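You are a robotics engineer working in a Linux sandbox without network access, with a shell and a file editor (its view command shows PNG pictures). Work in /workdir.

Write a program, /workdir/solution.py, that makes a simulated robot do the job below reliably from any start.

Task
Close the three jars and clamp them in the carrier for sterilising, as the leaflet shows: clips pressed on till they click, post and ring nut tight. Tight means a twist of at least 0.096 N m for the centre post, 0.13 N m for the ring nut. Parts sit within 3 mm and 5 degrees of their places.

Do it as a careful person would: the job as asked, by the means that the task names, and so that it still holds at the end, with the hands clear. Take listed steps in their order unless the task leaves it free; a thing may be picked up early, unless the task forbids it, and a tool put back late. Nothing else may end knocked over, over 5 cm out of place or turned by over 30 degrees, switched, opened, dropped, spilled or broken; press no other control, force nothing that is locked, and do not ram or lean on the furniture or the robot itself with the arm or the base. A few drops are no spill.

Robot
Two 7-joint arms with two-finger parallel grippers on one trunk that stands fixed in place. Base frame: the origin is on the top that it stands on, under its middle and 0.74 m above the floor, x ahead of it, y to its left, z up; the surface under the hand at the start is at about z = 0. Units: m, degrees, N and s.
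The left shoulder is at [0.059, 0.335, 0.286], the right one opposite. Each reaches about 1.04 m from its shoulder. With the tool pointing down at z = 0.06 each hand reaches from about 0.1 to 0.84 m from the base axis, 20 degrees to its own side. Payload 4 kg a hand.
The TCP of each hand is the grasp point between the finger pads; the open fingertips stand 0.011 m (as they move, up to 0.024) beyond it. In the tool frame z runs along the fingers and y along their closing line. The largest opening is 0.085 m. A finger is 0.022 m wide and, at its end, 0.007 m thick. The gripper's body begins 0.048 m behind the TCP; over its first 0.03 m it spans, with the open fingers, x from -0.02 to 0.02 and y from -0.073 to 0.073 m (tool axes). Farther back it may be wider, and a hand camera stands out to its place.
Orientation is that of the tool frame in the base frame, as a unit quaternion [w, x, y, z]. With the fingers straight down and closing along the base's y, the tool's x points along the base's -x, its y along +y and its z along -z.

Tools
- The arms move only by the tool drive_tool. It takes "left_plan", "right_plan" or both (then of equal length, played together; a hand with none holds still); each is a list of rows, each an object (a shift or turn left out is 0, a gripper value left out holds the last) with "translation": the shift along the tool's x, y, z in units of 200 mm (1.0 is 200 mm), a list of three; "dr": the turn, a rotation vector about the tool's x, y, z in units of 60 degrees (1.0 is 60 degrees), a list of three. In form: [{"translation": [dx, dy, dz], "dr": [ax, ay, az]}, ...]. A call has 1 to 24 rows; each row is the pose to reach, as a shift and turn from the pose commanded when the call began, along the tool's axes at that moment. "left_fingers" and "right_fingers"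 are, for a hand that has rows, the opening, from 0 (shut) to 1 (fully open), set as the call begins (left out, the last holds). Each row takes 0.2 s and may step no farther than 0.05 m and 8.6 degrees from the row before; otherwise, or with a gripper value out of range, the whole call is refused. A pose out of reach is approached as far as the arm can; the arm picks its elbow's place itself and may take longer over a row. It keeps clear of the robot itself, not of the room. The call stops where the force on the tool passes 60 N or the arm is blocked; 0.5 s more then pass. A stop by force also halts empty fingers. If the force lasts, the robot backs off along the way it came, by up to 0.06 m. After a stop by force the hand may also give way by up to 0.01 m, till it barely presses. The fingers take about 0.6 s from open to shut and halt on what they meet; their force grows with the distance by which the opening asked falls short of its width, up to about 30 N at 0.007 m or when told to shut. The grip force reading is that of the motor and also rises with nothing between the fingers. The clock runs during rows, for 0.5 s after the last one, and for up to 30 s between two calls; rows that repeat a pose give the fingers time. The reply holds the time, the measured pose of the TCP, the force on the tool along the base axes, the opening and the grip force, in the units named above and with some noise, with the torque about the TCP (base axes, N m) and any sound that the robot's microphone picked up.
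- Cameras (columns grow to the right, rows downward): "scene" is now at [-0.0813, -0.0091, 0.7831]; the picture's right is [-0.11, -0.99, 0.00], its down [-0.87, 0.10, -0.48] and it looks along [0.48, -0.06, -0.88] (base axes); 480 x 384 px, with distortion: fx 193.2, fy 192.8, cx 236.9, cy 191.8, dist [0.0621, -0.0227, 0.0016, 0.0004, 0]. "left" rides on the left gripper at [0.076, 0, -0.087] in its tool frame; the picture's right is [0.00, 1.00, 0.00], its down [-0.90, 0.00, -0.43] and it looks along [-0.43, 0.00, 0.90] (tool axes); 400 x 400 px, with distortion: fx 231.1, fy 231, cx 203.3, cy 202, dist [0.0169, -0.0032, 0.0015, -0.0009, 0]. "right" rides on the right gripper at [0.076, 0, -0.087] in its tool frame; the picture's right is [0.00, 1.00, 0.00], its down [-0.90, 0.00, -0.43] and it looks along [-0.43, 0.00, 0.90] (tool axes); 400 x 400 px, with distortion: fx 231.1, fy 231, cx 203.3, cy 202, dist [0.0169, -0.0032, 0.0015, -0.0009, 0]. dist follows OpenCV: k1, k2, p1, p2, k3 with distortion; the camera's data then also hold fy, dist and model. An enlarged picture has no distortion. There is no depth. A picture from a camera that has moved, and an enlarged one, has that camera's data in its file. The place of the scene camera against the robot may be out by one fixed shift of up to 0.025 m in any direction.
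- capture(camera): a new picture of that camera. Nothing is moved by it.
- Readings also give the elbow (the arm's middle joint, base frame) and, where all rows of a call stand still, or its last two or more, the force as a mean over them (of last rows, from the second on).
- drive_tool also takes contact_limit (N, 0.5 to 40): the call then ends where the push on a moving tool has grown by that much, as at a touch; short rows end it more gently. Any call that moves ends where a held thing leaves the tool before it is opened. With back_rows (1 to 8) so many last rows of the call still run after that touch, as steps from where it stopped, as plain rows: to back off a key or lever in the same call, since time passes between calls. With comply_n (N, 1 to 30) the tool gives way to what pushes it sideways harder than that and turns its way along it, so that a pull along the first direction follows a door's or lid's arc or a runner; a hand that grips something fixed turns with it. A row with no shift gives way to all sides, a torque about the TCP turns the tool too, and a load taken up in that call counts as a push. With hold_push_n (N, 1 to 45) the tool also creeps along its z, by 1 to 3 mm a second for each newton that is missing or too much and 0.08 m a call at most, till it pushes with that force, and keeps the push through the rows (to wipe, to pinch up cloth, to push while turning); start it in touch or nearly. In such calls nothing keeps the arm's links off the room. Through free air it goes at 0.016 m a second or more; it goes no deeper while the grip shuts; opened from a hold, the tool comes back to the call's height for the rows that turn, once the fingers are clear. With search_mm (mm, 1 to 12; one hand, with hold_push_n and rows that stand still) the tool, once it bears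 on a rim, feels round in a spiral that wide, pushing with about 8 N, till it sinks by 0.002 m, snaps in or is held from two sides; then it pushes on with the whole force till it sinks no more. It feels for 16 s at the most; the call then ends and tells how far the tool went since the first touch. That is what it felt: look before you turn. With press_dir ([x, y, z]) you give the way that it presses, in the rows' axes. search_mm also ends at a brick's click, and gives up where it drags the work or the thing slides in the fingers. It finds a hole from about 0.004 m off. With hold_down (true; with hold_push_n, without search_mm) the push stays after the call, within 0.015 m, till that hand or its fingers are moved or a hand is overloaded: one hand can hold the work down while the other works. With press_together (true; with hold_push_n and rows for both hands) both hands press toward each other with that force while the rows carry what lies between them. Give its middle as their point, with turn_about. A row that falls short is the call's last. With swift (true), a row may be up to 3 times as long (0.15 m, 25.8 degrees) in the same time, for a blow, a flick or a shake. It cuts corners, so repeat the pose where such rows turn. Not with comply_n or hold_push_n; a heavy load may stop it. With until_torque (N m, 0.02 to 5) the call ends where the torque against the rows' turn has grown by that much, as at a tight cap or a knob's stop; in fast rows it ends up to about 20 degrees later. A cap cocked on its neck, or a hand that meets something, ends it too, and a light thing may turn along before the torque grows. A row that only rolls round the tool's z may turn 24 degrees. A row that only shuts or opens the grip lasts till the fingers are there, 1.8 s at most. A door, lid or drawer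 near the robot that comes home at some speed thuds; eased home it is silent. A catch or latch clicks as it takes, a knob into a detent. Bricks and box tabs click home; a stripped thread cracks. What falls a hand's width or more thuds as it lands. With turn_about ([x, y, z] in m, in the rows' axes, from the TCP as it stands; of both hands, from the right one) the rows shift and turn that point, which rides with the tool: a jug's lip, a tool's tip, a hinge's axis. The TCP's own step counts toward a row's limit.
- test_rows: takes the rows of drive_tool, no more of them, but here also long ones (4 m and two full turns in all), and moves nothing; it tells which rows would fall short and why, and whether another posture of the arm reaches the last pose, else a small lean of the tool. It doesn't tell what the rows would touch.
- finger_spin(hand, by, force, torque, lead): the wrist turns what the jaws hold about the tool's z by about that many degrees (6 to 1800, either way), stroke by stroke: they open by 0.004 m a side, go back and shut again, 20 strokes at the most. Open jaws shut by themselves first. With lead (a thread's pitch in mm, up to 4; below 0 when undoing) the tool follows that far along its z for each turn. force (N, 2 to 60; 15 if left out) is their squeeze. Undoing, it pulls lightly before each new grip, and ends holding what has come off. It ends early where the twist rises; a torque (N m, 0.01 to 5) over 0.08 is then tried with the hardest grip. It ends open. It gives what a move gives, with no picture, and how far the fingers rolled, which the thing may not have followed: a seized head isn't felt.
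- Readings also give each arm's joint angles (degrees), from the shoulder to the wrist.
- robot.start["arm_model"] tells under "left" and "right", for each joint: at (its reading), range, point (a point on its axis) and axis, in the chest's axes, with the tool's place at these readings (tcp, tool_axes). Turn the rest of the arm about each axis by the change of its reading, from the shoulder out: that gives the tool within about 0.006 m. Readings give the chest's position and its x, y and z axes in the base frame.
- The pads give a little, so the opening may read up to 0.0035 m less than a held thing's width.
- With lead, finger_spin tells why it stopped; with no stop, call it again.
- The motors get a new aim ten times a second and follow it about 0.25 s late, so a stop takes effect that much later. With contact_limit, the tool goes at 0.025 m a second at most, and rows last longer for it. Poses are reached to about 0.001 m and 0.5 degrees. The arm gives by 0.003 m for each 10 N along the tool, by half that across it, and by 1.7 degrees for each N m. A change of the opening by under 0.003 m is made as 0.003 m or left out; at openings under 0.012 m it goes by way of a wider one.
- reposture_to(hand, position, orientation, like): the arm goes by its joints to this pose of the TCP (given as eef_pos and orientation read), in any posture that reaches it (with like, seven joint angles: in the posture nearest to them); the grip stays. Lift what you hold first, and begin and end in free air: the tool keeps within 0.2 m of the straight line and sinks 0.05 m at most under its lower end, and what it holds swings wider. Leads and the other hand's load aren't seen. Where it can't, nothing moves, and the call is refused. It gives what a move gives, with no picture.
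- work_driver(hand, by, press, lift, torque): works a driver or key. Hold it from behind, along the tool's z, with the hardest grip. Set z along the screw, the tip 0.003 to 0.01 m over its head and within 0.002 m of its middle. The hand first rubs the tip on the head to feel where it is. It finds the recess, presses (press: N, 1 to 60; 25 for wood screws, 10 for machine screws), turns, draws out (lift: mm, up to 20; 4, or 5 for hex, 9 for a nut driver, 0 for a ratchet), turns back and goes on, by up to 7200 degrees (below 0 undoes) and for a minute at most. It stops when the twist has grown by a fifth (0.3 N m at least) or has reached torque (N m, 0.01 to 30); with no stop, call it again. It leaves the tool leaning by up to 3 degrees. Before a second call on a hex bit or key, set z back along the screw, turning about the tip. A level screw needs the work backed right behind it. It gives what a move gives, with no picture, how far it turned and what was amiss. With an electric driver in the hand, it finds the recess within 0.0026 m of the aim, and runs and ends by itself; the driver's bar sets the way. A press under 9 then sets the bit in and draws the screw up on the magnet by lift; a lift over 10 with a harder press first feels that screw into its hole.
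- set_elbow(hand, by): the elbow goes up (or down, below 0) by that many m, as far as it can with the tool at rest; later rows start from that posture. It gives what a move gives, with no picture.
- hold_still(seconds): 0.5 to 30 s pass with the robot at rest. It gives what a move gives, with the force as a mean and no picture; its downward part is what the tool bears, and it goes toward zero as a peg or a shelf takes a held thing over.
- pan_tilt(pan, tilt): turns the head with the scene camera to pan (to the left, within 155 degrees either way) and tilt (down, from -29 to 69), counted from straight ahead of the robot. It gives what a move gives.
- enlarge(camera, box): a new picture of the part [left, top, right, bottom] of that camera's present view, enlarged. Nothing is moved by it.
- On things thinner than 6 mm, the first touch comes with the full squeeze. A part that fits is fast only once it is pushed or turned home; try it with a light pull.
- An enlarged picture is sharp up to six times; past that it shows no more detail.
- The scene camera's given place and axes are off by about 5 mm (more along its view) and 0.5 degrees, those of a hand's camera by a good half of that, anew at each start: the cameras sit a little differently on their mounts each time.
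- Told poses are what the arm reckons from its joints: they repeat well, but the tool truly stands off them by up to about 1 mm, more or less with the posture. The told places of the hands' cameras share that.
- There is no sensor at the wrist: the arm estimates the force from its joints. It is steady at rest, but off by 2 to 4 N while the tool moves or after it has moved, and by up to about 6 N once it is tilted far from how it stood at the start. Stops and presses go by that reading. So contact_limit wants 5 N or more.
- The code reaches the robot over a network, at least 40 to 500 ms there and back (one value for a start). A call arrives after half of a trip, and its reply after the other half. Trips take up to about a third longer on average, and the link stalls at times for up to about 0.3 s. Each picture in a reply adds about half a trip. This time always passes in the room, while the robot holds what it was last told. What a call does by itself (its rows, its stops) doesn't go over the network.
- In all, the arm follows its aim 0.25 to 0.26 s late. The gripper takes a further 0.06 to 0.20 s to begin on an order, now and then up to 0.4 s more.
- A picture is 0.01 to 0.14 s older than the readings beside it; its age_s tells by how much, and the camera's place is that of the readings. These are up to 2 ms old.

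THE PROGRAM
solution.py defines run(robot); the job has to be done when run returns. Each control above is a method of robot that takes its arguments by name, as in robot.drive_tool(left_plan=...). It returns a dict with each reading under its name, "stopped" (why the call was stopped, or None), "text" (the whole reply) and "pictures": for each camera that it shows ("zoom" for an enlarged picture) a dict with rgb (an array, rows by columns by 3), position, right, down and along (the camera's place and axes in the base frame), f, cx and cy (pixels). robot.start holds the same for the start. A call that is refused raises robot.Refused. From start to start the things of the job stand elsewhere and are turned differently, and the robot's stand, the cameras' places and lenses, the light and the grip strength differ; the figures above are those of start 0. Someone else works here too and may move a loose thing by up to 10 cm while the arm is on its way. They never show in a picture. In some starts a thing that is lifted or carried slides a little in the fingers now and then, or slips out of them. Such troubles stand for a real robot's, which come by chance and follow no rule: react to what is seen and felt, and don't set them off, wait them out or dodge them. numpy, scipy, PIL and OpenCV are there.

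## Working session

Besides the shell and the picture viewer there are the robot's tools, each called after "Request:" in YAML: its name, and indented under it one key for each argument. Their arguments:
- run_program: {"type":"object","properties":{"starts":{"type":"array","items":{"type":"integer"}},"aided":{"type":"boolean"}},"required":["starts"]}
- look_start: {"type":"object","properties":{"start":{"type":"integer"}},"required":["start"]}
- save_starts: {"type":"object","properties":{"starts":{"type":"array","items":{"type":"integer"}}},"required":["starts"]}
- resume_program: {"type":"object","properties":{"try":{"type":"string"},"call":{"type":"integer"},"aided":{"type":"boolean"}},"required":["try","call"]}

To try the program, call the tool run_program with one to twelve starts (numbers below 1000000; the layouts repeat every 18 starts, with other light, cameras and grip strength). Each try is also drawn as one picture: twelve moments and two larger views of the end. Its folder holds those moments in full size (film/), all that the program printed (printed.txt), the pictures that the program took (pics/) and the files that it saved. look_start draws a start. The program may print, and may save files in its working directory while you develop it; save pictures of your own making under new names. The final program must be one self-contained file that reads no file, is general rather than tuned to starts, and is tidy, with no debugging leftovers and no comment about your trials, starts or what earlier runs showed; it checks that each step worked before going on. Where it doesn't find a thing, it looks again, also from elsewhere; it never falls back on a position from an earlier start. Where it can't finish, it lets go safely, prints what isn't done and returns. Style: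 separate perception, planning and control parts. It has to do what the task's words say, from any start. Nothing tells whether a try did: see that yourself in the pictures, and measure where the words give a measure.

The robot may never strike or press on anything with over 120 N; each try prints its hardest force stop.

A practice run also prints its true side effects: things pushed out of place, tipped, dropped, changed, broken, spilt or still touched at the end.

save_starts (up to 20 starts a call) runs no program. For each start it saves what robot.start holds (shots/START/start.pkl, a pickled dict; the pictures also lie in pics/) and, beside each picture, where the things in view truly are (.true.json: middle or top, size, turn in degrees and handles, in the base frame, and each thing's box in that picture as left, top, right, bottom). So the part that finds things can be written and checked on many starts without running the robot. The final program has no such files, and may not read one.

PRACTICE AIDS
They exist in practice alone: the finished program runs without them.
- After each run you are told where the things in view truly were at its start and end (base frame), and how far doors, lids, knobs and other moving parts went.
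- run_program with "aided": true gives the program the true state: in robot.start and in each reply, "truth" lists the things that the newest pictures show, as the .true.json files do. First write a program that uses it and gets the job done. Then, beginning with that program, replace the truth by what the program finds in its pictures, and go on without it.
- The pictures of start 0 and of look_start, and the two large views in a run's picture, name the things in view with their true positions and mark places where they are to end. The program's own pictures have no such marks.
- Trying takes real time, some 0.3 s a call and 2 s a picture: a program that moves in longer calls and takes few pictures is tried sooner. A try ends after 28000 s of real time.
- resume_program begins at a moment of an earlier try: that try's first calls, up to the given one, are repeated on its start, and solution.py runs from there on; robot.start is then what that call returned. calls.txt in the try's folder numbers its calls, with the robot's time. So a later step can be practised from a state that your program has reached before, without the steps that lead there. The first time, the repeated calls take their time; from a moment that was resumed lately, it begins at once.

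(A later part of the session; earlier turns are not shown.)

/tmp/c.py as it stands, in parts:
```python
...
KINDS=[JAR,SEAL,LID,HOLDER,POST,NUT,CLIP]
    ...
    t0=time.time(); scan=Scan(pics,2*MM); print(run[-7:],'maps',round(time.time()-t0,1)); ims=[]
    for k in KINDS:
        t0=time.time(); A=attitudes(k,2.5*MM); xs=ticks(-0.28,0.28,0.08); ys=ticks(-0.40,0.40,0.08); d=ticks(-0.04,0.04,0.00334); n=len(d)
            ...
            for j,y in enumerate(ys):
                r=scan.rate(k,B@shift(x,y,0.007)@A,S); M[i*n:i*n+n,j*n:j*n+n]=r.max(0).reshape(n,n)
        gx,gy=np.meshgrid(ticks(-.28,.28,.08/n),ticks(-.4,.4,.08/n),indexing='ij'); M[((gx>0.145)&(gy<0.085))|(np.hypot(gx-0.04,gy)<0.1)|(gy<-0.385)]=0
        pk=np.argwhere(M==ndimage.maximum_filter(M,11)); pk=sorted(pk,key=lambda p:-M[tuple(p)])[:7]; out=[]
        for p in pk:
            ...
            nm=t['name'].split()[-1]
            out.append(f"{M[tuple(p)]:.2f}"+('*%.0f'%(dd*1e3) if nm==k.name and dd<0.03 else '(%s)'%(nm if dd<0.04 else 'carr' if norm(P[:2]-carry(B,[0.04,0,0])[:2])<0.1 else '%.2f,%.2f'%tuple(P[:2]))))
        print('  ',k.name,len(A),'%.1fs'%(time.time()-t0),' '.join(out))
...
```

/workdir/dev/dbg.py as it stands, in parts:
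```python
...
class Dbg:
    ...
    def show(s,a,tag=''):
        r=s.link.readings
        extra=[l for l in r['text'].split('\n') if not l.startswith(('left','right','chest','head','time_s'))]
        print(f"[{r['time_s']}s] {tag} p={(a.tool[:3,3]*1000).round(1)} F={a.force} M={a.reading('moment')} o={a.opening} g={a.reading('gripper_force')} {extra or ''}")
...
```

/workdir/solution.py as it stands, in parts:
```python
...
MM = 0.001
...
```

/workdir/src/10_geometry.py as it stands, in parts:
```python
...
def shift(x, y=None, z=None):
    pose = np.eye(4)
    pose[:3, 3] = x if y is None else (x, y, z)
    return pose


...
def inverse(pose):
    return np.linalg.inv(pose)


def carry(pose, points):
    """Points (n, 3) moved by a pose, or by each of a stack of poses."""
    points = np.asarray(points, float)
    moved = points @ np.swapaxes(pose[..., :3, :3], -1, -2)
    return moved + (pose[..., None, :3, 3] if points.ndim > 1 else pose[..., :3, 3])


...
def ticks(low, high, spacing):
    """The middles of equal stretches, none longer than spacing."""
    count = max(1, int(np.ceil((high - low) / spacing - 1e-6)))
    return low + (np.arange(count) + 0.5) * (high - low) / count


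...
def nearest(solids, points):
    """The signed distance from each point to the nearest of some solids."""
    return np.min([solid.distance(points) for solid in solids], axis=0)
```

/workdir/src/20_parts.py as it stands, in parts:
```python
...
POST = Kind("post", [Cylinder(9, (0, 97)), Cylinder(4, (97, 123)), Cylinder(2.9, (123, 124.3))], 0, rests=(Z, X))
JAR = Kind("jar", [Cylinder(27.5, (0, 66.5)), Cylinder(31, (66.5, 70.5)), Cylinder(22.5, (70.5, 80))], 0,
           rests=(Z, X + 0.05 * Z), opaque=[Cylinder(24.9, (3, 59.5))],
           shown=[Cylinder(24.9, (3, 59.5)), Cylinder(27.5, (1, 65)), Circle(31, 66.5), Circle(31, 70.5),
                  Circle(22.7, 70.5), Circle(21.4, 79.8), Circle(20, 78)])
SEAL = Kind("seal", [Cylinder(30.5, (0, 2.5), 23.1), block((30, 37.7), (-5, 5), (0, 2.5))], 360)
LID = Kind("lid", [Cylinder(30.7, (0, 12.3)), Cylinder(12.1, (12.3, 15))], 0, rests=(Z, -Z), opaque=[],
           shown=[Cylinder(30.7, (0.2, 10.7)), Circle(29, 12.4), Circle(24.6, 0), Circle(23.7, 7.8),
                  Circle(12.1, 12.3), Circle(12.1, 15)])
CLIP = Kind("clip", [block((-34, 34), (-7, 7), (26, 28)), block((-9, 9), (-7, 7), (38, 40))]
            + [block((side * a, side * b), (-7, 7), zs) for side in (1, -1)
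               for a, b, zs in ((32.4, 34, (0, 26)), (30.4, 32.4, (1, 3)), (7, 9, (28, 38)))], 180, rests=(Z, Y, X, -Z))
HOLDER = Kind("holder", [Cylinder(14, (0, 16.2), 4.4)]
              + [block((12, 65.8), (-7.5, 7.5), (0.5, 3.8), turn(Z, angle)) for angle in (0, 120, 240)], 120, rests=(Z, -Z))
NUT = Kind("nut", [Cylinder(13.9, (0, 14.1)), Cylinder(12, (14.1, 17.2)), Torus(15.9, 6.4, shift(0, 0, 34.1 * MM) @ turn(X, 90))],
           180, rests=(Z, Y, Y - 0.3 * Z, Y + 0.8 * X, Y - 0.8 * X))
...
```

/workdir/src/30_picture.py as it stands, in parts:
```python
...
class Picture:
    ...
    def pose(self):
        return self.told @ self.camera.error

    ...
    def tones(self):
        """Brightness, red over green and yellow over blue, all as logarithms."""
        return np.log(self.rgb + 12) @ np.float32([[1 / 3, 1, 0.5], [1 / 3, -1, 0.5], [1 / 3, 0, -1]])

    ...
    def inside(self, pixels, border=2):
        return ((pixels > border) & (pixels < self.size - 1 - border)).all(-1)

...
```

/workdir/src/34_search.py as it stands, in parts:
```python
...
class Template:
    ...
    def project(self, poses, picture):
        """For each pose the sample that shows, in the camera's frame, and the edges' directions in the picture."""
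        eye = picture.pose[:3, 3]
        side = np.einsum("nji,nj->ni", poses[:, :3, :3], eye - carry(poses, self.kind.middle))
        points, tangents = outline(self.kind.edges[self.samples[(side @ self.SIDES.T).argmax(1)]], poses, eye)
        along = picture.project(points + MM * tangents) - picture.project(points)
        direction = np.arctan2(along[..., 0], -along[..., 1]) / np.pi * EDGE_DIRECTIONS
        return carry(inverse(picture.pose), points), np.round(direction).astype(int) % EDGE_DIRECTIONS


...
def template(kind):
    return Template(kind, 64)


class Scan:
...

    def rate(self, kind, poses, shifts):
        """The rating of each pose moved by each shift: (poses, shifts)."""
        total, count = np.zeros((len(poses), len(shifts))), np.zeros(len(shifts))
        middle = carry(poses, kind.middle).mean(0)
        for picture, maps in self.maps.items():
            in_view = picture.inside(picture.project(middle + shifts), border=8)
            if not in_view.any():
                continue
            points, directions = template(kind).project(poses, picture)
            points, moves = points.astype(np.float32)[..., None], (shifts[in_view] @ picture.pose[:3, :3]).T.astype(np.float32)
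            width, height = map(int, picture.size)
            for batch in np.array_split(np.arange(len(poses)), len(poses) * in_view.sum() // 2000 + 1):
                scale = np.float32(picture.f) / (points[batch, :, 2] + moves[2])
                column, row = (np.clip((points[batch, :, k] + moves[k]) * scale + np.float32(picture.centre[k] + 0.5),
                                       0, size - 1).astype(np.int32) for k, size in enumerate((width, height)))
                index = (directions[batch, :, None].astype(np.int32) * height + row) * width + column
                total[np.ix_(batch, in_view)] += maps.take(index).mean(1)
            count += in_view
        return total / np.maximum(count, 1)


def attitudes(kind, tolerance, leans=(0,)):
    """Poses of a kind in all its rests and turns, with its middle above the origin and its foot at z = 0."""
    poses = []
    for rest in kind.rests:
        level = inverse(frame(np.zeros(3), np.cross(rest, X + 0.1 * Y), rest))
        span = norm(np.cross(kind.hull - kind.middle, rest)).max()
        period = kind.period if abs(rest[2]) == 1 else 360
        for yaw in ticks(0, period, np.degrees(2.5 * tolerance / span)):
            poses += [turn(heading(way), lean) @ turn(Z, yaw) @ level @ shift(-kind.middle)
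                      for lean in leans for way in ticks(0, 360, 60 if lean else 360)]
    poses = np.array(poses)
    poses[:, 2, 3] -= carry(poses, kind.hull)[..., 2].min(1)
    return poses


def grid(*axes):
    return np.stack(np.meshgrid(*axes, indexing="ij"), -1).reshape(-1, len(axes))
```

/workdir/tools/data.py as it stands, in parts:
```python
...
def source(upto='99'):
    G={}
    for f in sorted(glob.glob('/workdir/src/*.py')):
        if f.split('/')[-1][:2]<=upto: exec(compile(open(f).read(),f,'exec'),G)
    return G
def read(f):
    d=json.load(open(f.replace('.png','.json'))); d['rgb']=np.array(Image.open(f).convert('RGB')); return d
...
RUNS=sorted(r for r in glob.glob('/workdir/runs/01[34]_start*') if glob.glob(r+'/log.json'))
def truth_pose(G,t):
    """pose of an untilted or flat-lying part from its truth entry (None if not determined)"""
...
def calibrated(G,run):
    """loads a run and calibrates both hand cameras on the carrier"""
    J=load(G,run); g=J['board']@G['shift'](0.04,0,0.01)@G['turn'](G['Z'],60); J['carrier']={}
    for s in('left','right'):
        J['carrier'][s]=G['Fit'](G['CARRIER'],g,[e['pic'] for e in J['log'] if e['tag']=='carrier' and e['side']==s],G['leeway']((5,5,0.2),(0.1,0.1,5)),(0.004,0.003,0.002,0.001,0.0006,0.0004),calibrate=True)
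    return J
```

View /workdir/v/t.png

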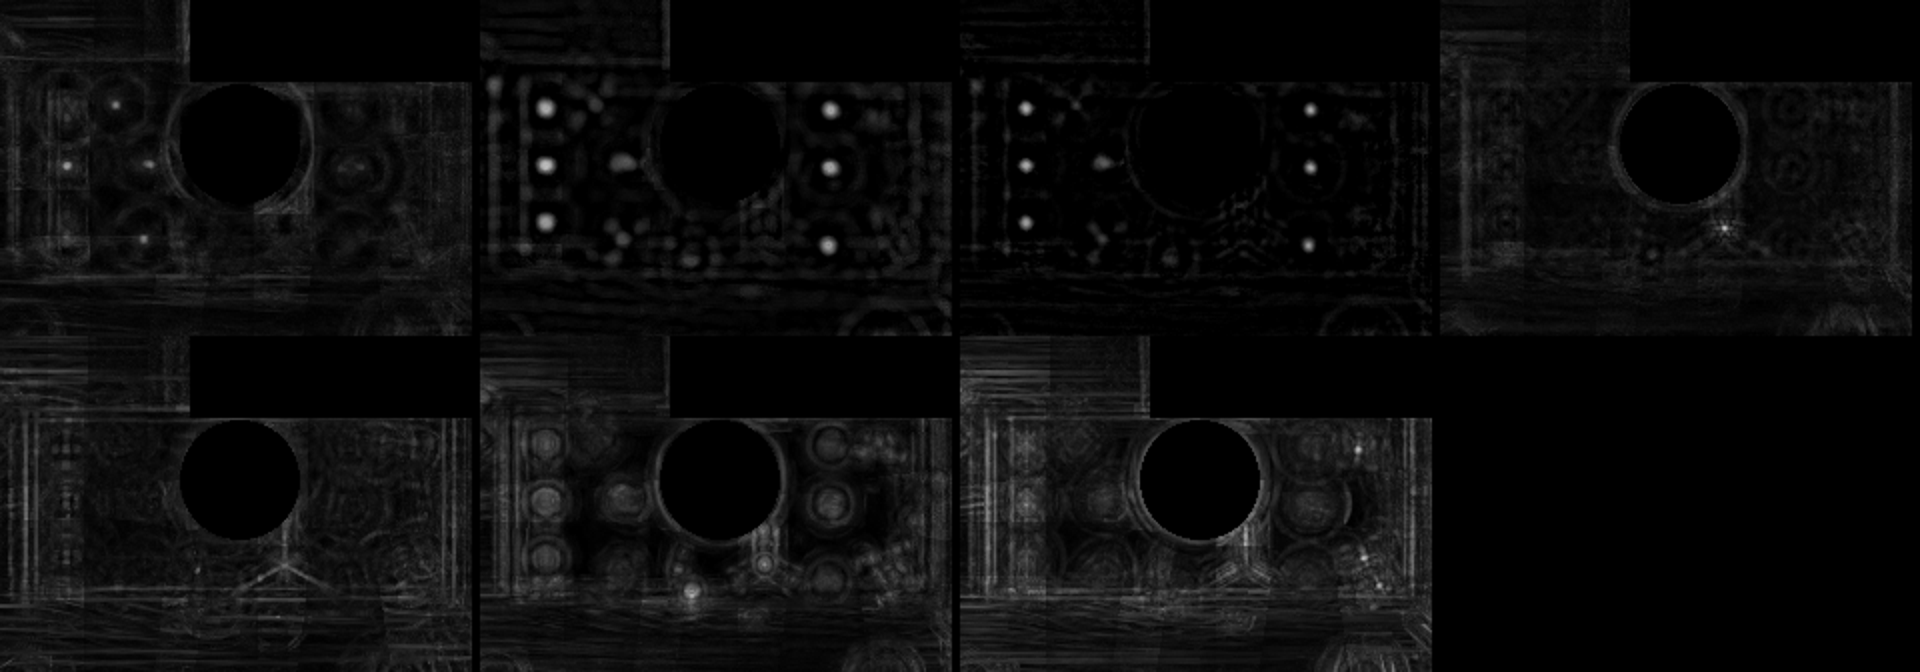

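```bash
cd /workdir && python3 - <<'E'
p='src/34_search.py'; s=open(p).read()
s=s.replace('''        direction = np.arctan2(along[..., 0], -along[..., 1]) / np.pi * EDGE_DIRECTIONS
        return carry(inverse(picture.pose), points), np.round(direction).astype(int) % EDGE_DIRECTIONS
''','''        return carry(inverse(picture.pose), points), np.arctan2(along[..., 0], -along[..., 1])
''')
a=s.index('    def rate('); b=s.index('def attitudes')
s=s[:a]+'''    def rate(self, kind, poses, shifts):
        """The rating of each pose moved by each shift. Edges along and across the part both have to show."""
        total, count = np.zeros((len(poses), 2, len(shifts))), np.zeros(len(shifts))
        middle = carry(poses, kind.middle).mean(0)
        for picture, maps in self.maps.items():
            in_view = picture.inside(picture.project(middle + shifts), border=8)
            if not in_view.any():
                continue
            points, normals = template(kind).project(poses, picture)
            doubled = np.exp(2j * normals)
            lengthwise = np.cos(np.angle(doubled * doubled.mean(1, keepdims=True).conj()))[:, None]
            weights = 1 + np.array([[1], [-1]]) * lengthwise
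            weights = np.float32(weights / np.maximum(weights.sum(2, keepdims=True), 8))
            layers = np.round(normals / np.pi * EDGE_DIRECTIONS).astype(np.int32) % EDGE_DIRECTIONS
            points, moves = np.float32(points)[..., None], np.float32(shifts[in_view] @ picture.pose[:3, :3]).T
            width, height = map(int, picture.size)
            for batch in np.array_split(np.arange(len(poses)), len(poses) * in_view.sum() // 2000 + 1):
                scale = np.float32(picture.f) / (points[batch, :, 2] + moves[2])
                column, row = (np.clip((points[batch, :, k] + moves[k]) * scale + np.float32(picture.centre[k] + 0.5),
                                       0, size - 1).astype(np.int32) for k, size in enumerate((width, height)))
                found = maps.take((layers[batch, :, None] * height + row) * width + column)
                total[np.ix_(batch, (0, 1), in_view)] += weights[batch] @ found
            count += in_view
        return np.sqrt(np.maximum(total, 0).prod(1)) / np.maximum(count, 1)


'''+s[b:]
open(p,'w').write(s)
s=open('/tmp/c.py').read()
s=s.replace("M[i*n:i*n+n,j*n:j*n+n]=r.max(0).reshape(n,n)","M[i*n:i*n+n,j*n:j*n+n]=r.max(0).reshape(n,n); I[i*n:i*n+n,j*n:j*n+n]=r.argmax(0).reshape(n,n)")
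s=s.replace("            nm=t[","""            T=shift(P+[0,0,0.007])@A[I[tuple(p)]]; v=[]
            for q in pics:
                px=q.project(carry(T,k.outline)); px=px[q.inside(px)].round().astype(int); v.append(q.tones[px[:,1],px[:,0]])
            col=np.median(np.concatenate(v),0)-grey
            nm=t[""")
s=s.replace("""'%.2f,%.2f'%tuple(P[:2]))))""","""'%.2f,%.2f'%tuple(P[:2])))+'[%.2f,%.2f]'%tuple(col[1:]))""")
s=s.replace("    for k in KINDS:","""    v=[]
    for q in pics:
        px=q.project(carry(B,grid(ticks(-.14,.14,.01),ticks(-.34,.34,.01),[0.01]))); px=px[q.inside(px)].round().astype(int); v.append(q.tones[px[:,1],px[:,0]])
    grey=np.median(np.concatenate(v),0); print('grey',grey,[np.median(x,0)[1:] for x in v if len(x)>200][::2])
    for k in KINDS:""").replace("[:7]; out","[:6 if k in (SEAL,LID,CLIP) else 4 if k is JAR else 3]; out")
open('/tmp/c.py','w').write(s)
E
export OMP_NUM_THREADS=1; (python3 /tmp/c.py 0 4 > /tmp/o0 2>&1 & python3 /tmp/c.py 1 4 > /tmp/o1 2>&1; wait); cat /tmp/o0 /tmp/o1 | sed 's/array//g'
```

```text
start18 maps 0.6
grey [ 4.54 -0.06  0.02] [([-0.05,  0.03], dtype=float32), ([-0.06,  0.02], dtype=float32), ([-0.05,  0.03], dtype=float32), ([-0.08,  0.02], dtype=float32), ([-0.07,  0.02], dtype=float32), ([-0.07,  0.1 ], dtype=float32)]
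   jar 50 1.9s 0.37(seal)[0.66,0.61] 0.30*1[0.35,0.33] 0.28*3[0.50,0.36] 0.28*3[0.67,0.50]
   seal 35 1.5s 0.45*2[0.71,0.83] 0.40*2[0.79,1.03] 0.39(lid)[-0.16,0.04] 0.38(lid)[-0.12,0.04] 0.36(lid)[-0.10,0.05] 0.36*8[0.76,0.87]
   lid 2 0.2s 0.40(seal)[0.32,0.53] 0.40(seal)[0.33,0.48] 0.39*2[-0.19,0.04] 0.39*1[-0.28,0.05] 0.36(seal)[0.33,0.51] 0.36*2[-0.16,0.03]
   holder 46 2.1s 0.43*15[-0.41,0.02] 0.17(0.32,-0.13)[-0.02,-0.01] 0.16(holder)[-0.02,-0.01]
   post 65 2.6s 0.25(holder)[-0.09,0.00] 0.25(0.24,-0.09)[-0.05,0.02] 0.25(0.34,0.30)[0.22,0.42]
   nut 134 4.3s 0.40*2[0.33,1.45] 0.34(holder)[-0.40,0.04] 0.30(0.32,-0.13)[-0.17,0.03]
   clip 98 3.6s 0.44*4[0.03,0.20] 0.43*2[0.04,0.08] 0.40(holder)[-0.45,0.05] 0.39*3[0.07,0.19] 0.31(seal)[0.09,0.03] 0.30(0.22,0.26)[0.14,0.24]
start20 maps 0.5
grey [ 4.61 -0.01  0.05] [([0.  , 0.02], dtype=float32), ([0.  , 0.02], dtype=float32), ([0.01, 0.03], dtype=float32), ([-0.02,  0.07], dtype=float32), ([-0.03,  0.06], dtype=float32), ([-0.02,  0.1 ], dtype=float32)]
   jar 50 1.8s 0.39(seal)[0.63,0.60] 0.31*1[0.47,0.31] 0.29*0[0.33,0.30] 0.26*3[0.42,0.47]
   seal 35 1.5s 0.45*2[0.81,0.99] 0.42*6[0.81,1.03] 0.38(lid)[-0.02,0.74] 0.36(lid)[-0.09,0.06] 0.36*8[0.82,1.02] 0.34(lid)[-0.13,0.04]
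   lid 2 0.2s 0.41(seal)[0.37,0.54] 0.38(seal)[0.39,0.52] 0.37(seal)[0.36,0.54] 0.36*2[-0.15,0.06] 0.35*2[0.01,0.83] 0.34*1[-0.22,0.04]
   holder 46 1.9s 0.43*13[-0.32,0.04] 0.16(nut)[0.01,-0.03] 0.15(0.37,0.31)[0.22,0.44]
   post 65 2.5s 0.27(0.34,0.30)[0.23,0.44] 0.25(0.39,0.30)[0.23,0.46] 0.24(holder)[-0.18,0.05]
   nut 134 4.4s 0.51*2[0.33,1.54] 0.31(holder)[-0.21,0.03] 0.28(clip)[0.28,1.12]
   clip 98 3.3s 0.37*1[0.01,0.10] 0.36*2[0.10,0.23] 0.30(0.22,0.21)[0.14,0.14] 0.29(0.29,-0.41)[0.27,1.02] 0.29(0.27,-0.13)[-0.40,0.03] 0.29(0.22,0.26)[0.11,0.11]
start23 maps 0.4
grey [ 4.7  -0.05  0.01] [([-0.04,  0.02], dtype=float32), ([-0.04,  0.01], dtype=float32), ([-0.04,  0.03], dtype=float32), ([-0.07, -0.  ], dtype=float32), ([-0.07,  0.06], dtype=float32), ([-0.07,  0.06], dtype=float32)]
   jar 50 1.8s 0.38(seal)[0.60,0.70] 0.33*2[0.28,0.23] 0.31*2[0.53,0.36] 0.26*1[0.36,0.30]
   seal 35 1.5s 0.46*2[0.74,0.88] 0.44*2[0.84,1.14] 0.38*5[0.74,0.87] 0.29(lid)[-0.11,0.03] 0.25(lid)[-0.13,0.02] 0.25(lid)[-0.14,0.01]
   lid 2 0.2s 0.41(seal)[0.31,0.51] 0.39(seal)[0.34,0.52] 0.38(seal)[0.33,0.50] 0.34*2[-0.17,0.03] 0.30*1[-0.20,0.01] 0.29*2[-0.17,0.02]
   holder 46 1.9s 0.38*15[-0.43,-0.00] 0.16(0.27,-0.13)[-0.02,-0.02] 0.16(0.32,0.30)[0.19,0.39]
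   post 65 2.5s 0.31*2[0.20,0.71] 0.27(clip)[-0.03,-0.01] 0.25(0.13,-0.12)[0.22,0.45]
   nut 134 4.4s 0.44*2[0.29,1.36] 0.34(holder)[-0.40,0.00] 0.30(0.27,-0.13)[-0.15,-0.01]
   clip 98 3.3s 0.50*1[0.03,0.06] 0.36(holder)[-0.49,0.01] 0.33*1[0.13,0.33] 0.33(seal)[0.27,0.23] 0.30(0.34,0.30)[0.22,0.43] 0.28(0.30,-0.14)[-0.05,-0.04]
start25 maps 0.4
grey [ 4.58 -0.05  0.06] [([-0.06, -0.01], dtype=float32), ([0.  , 0.23], dtype=float32), ([-0.03,  0.1 ], dtype=float32), ([-0.08, -0.01], dtype=float32), ([-0.08,  0.02], dtype=float32), ([-0.08,  0.02], dtype=float32)]
   jar 50 1.8s 0.35(seal)[0.80,1.04] 0.32*2[0.37,0.26] 0.28*1[0.39,0.42] 0.26*1[0.63,0.50]
   seal 35 1.4s 0.46*2[0.90,1.45] 0.41*5[0.87,1.30] 0.40*2[0.89,1.38] 0.31(lid)[-0.08,0.03] 0.29(lid)[-0.14,0.01] 0.25(lid)[0.02,0.38]
   lid 2 0.2s 0.37(seal)[0.48,0.87] 0.37(seal)[0.42,0.61] 0.37(seal)[0.44,0.78] 0.33*1[-0.21,0.01] 0.32*2[-0.15,0.04] 0.24*0[0.02,0.33]
   holder 46 1.9s 0.46*15[-0.44,-0.02] 0.19(clip)[0.08,0.44] 0.16(0.08,0.26)[0.27,0.59]
   post 65 2.5s 0.29(clip)[0.11,0.41] 0.29(0.29,0.30)[0.24,0.48] 0.27*2[0.25,0.90]
   nut 134 4.4s 0.45*0[0.35,1.52] 0.33(holder)[-0.41,-0.02] 0.30(0.27,-0.13)[-0.18,-0.03]
   clip 98 3.2s 0.47*2[0.08,0.11] 0.40*2[0.09,0.15] 0.36*25[0.02,-0.01] 0.34(holder)[-0.41,-0.02] 0.33(0.27,-0.13)[-0.26,-0.03] 0.31(0.46,-0.37)[-0.00,0.10]
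start19 maps 0.5
grey [ 4.69 -0.02  0.09] [([-0.02,  0.07], dtype=float32), ([-0.02,  0.08], dtype=float32), ([-0.01,  0.09], dtype=float32), ([-0.02,  0.08], dtype=float32), ([-0.03,  0.09], dtype=float32), ([-0.01,  0.21], dtype=float32)]
   jar 50 1.8s 0.35(seal)[0.55,0.65] 0.25*2[0.47,0.44] 0.24*2[0.37,0.29] 0.24*4[0.36,0.34]
   seal 35 1.6s 0.45*2[0.83,1.16] 0.37*3[0.87,1.31] 0.37*8[0.72,0.92] 0.34(lid)[-0.09,0.04] 0.30(lid)[-0.12,0.04] 0.28(lid)[0.01,0.23]
   lid 2 0.2s 0.39(seal)[0.34,0.54] 0.38(seal)[0.41,0.56] 0.38(seal)[0.33,0.58] 0.36*2[-0.15,0.05] 0.30*1[-0.20,0.04] 0.27*1[0.03,0.25]
   holder 46 2.3s 0.50*11[-0.47,0.02] 0.15(0.37,0.31)[0.21,0.45] 0.14(0.17,-0.44)[0.21,0.46]
   post 65 2.6s 0.34*2[0.21,0.72] 0.27(0.39,0.30)[0.22,0.47] 0.26(0.23,-0.34)[-0.01,0.02]
   nut 134 4.4s 0.50*3[0.31,1.54] 0.36(holder)[-0.44,0.02] 0.27(clip)[-0.00,0.13]
   clip 98 3.6s 0.36*1[0.11,0.38] 0.34*1[0.09,0.45] 0.33*2[0.03,0.25] 0.33(holder)[-0.42,0.01] 0.32(seal)[0.04,0.06] 0.31(holder)[-0.21,-0.00]
start21 maps 0.5
grey [ 4.68 -0.05 -0.  ] [([-0.05, -0.02], dtype=float32), ([-0.05, -0.  ], dtype=float32), ([-0.04,  0.01], dtype=float32), ([-0.06, -0.  ], dtype=float32), ([-0.05,  0.01], dtype=float32), ([-0.07, -0.02], dtype=float32)]
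   jar 50 1.8s 0.35(seal)[0.67,0.74] 0.29*1[0.51,0.50] 0.24*3[0.45,0.47] 0.24*0[0.42,0.52]
   seal 35 1.5s 0.45*2[0.81,1.08] 0.44(lid)[-0.11,0.01] 0.43(lid)[-0.08,0.02] 0.40*3[0.87,1.26] 0.39(lid)[-0.09,0.03] 0.37*8[0.80,1.05]
   lid 2 0.2s 0.44*1[-0.17,0.02] 0.44*2[-0.13,0.03] 0.40*1[-0.13,0.03] 0.39(seal)[0.32,0.54] 0.39(seal)[0.35,0.57] 0.37(seal)[0.34,0.56]
   holder 46 1.9s 0.50*15[-0.39,0.01] 0.16(0.38,0.25)[0.23,0.48] 0.15(0.09,-0.39)[0.26,0.52]
   post 65 2.4s 0.26(holder)[-0.08,-0.01] 0.25(0.24,-0.22)[-0.03,0.01] 0.24(0.37,0.25)[0.23,0.50]
   nut 134 4.3s 0.38(holder)[-0.36,0.01] 0.32*1[0.35,1.67] 0.23(0.39,0.26)[0.24,0.52]
   clip 98 3.1s 0.50*2[0.07,0.15] 0.33*2[0.16,0.40] 0.31(seal)[0.25,0.31] 0.30(0.53,0.29)[-0.69,-0.74] 0.30(0.22,0.21)[0.24,0.46] 0.29(holder)[-0.42,0.01]
start24 maps 0.4
grey [4.76 0.01 0.04] [([0.02, 0.03], dtype=float32), ([0.02, 0.05], dtype=float32), ([0.03, 0.06], dtype=float32), ([-0.02,  0.02], dtype=float32), ([0.01, 0.16], dtype=float32), ([-0.03,  0.  ], dtype=float32)]
   jar 50 1.7s 0.36(seal)[0.70,0.88] 0.24*2[0.34,0.26] 0.20(clip)[0.26,0.94] 0.18(clip)[-0.03,0.00]
   seal 35 1.5s 0.44*2[0.77,0.95] 0.40(lid)[-0.14,-0.01] 0.40(lid)[-0.12,-0.01] 0.40*7[0.78,0.98] 0.39*3[0.82,1.10] 0.38(lid)[-0.12,0.06]
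   lid 2 0.2s 0.40(seal)[0.35,0.54] 0.40*2[-0.17,-0.01] 0.40(seal)[0.31,0.48] 0.39(seal)[0.32,0.53] 0.38*2[-0.21,-0.00] 0.37*0[-0.15,0.06]
   holder 46 1.9s 0.48*15[-0.37,-0.01] 0.16(0.18,-0.44)[0.24,0.62] 0.16(0.37,0.30)[0.23,0.47]
   post 65 2.5s 0.28*2[0.21,0.71] 0.26(clip)[-0.02,-0.01] 0.26(holder)[-0.14,-0.02]
   nut 134 4.2s 0.49*2[0.28,1.32] 0.35(holder)[-0.35,-0.01] 0.25(clip)[0.04,0.25]
   clip 98 3.1s 0.53*2[0.02,0.05] 0.40*4[0.16,0.37] 0.34*3[0.26,0.83] 0.33(seal)[0.31,0.32] 0.32(holder)[-0.46,-0.01] 0.30(jar)[0.28,0.56]
start26 maps 0.4
grey [ 4.86 -0.03  0.04] [([-0.05,  0.02], dtype=float32), ([-0.05,  0.01], dtype=float32), ([-0.05,  0.02], dtype=float32), ([-0.02,  0.05], dtype=float32), ([-0.02,  0.05], dtype=float32), ([-0.01,  0.11], dtype=float32)]
   jar 50 1.8s 0.37(seal)[0.41,0.49] 0.32*1[0.53,0.40] 0.23*1[0.29,0.22] 0.22*1[0.17,0.31]
   seal 35 1.4s 0.46*2[0.73,0.79] 0.40*9[0.71,0.81] 0.39*2[0.75,0.86] 0.37(lid)[-0.08,0.05] 0.37(lid)[-0.06,0.05] 0.36(lid)[-0.07,0.05]
   lid 2 0.2s 0.41(seal)[0.30,0.47] 0.40(seal)[0.27,0.43] 0.39(seal)[0.34,0.46] 0.39*2[-0.10,0.05] 0.38*2[-0.12,0.05] 0.37*2[-0.15,0.05]
   holder 46 1.9s 0.33*15[-0.39,0.02] 0.16(0.39,0.30)[0.18,0.38] 0.16(0.53,0.31)[0.17,0.35]
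   post 65 2.6s 0.25(0.34,0.30)[0.18,0.38] 0.24*2[0.18,0.64] 0.23(0.39,0.30)[0.18,0.37]
   nut 134 4.4s 0.33*9[0.23,0.66] 0.29(holder)[-0.37,0.02] 0.24(post)[0.14,0.49]
   clip 98 3.3s 0.38*1[0.17,0.39] 0.37*2[0.17,0.51] 0.33(seal)[0.02,0.01] 0.32(holder)[-0.39,0.03] 0.30(0.53,0.34)[-0.49,-0.64] 0.28(0.38,0.30)[0.18,0.38]
```

```bash
cd /workdir && cat > /tmp/d.py <<'E'
import sys,time; sys.path.insert(0,'/workdir/tools')
from data import *; from viz import *
G=source('44'); globals().update({k:v for k,v in G.items() if not k.startswith('__')})
np.set_printoptions(precision=2,suppress=True,linewidth=200)
K={k.name:k for k in [JAR,SEAL,HOLDER,POST,NUT]}; S={}
def core(k):
    p=grid(*[ticks(*e,1.2*MM) for e in k.extents]); p=p[nearest(k.opaque,p)<-1.0*MM]; return p[::len(p)//200+1]
C={n:core(k) for n,k in K.items()}
def take(n,q,P):
    px=q.project(P); px=px[q.inside(px)].round().astype(int); S.setdefault(n,[]).append(q.tones[px[:,1],px[:,0]])
for run in RUNS:
    J=calibrated(G,run); pics=[e['pic'] for e in J['log'] if e['tag']=='tile']
    for t in J['things']:
        n=t['name'].split()[-1]
        if n in K and t['tilt']==0:
            for q in pics: take(n,q,carry(truth_pose(G,t),C[n]))
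        elif n=='jar':
            for q in pics: take('lyingjar',q,t['centre']+grid(*[ticks(-.01,.01,.004)]*3))
    for q in pics: take('wood',q,carry(J['board'],grid(ticks(-.26,-.16,.01),ticks(-.38,-.15,.01),[0]))); take('wood',q,carry(J['board'],grid(ticks(.16,.3,.01),ticks(.22,.35,.01),[0])))
im=np.zeros((600,700,3),np.uint8); col={'jar':(255,0,0),'lyingjar':(255,0,255),'seal':(255,140,0),'holder':(0,255,0),'post':(255,255,0),'nut':(0,255,255),'wood':(160,160,160)}
for n,v in S.items():
    v=np.concatenate(v); print(n,len(v),[np.percentile(v[:,i],(10,30,50,70,90)) for i in (1,2)])
    for a in v[np.random.permutation(len(v))[:1500]]: cv2.circle(im,(int(200+a[1]*250),int(550-a[2]*220)),1,col[n],-1)
Image.fromarray(im).save('/workdir/v/t.png')
E
python3 /tmp/d.py
```

```text
jar 11492 [array([0.24, 0.43, 0.68, 1.  , 1.26]), array([0.21, 0.4 , 0.6 , 0.87, 1.36])]
seal 7238 [array([0.25, 0.69, 0.81, 0.88, 0.93]), array([0.3 , 0.88, 1.2 , 1.44, 1.61])]
holder 3457 [array([-0.83, -0.61, -0.47, -0.38, -0.27]), array([-0.  ,  0.02,  0.04,  0.07,  0.12])]
post 3728 [array([0.14, 0.19, 0.22, 0.25, 0.3 ]), array([0.59, 0.97, 1.22, 1.38, 1.62])]
wood 4999 [array([0.15, 0.18, 0.2 , 0.23, 0.27]), array([0.44, 0.51, 0.57, 0.66, 0.89])]
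nut 1568 [array([0.21, 0.25, 0.29, 0.34, 0.41]), array([1.09, 1.32, 1.5 , 1.75, 1.95])]
lyingjar 723 [array([0.39, 0.79, 0.9 , 1.05, 1.16]), array([0.22, 0.55, 0.7 , 0.85, 1.11])]
```

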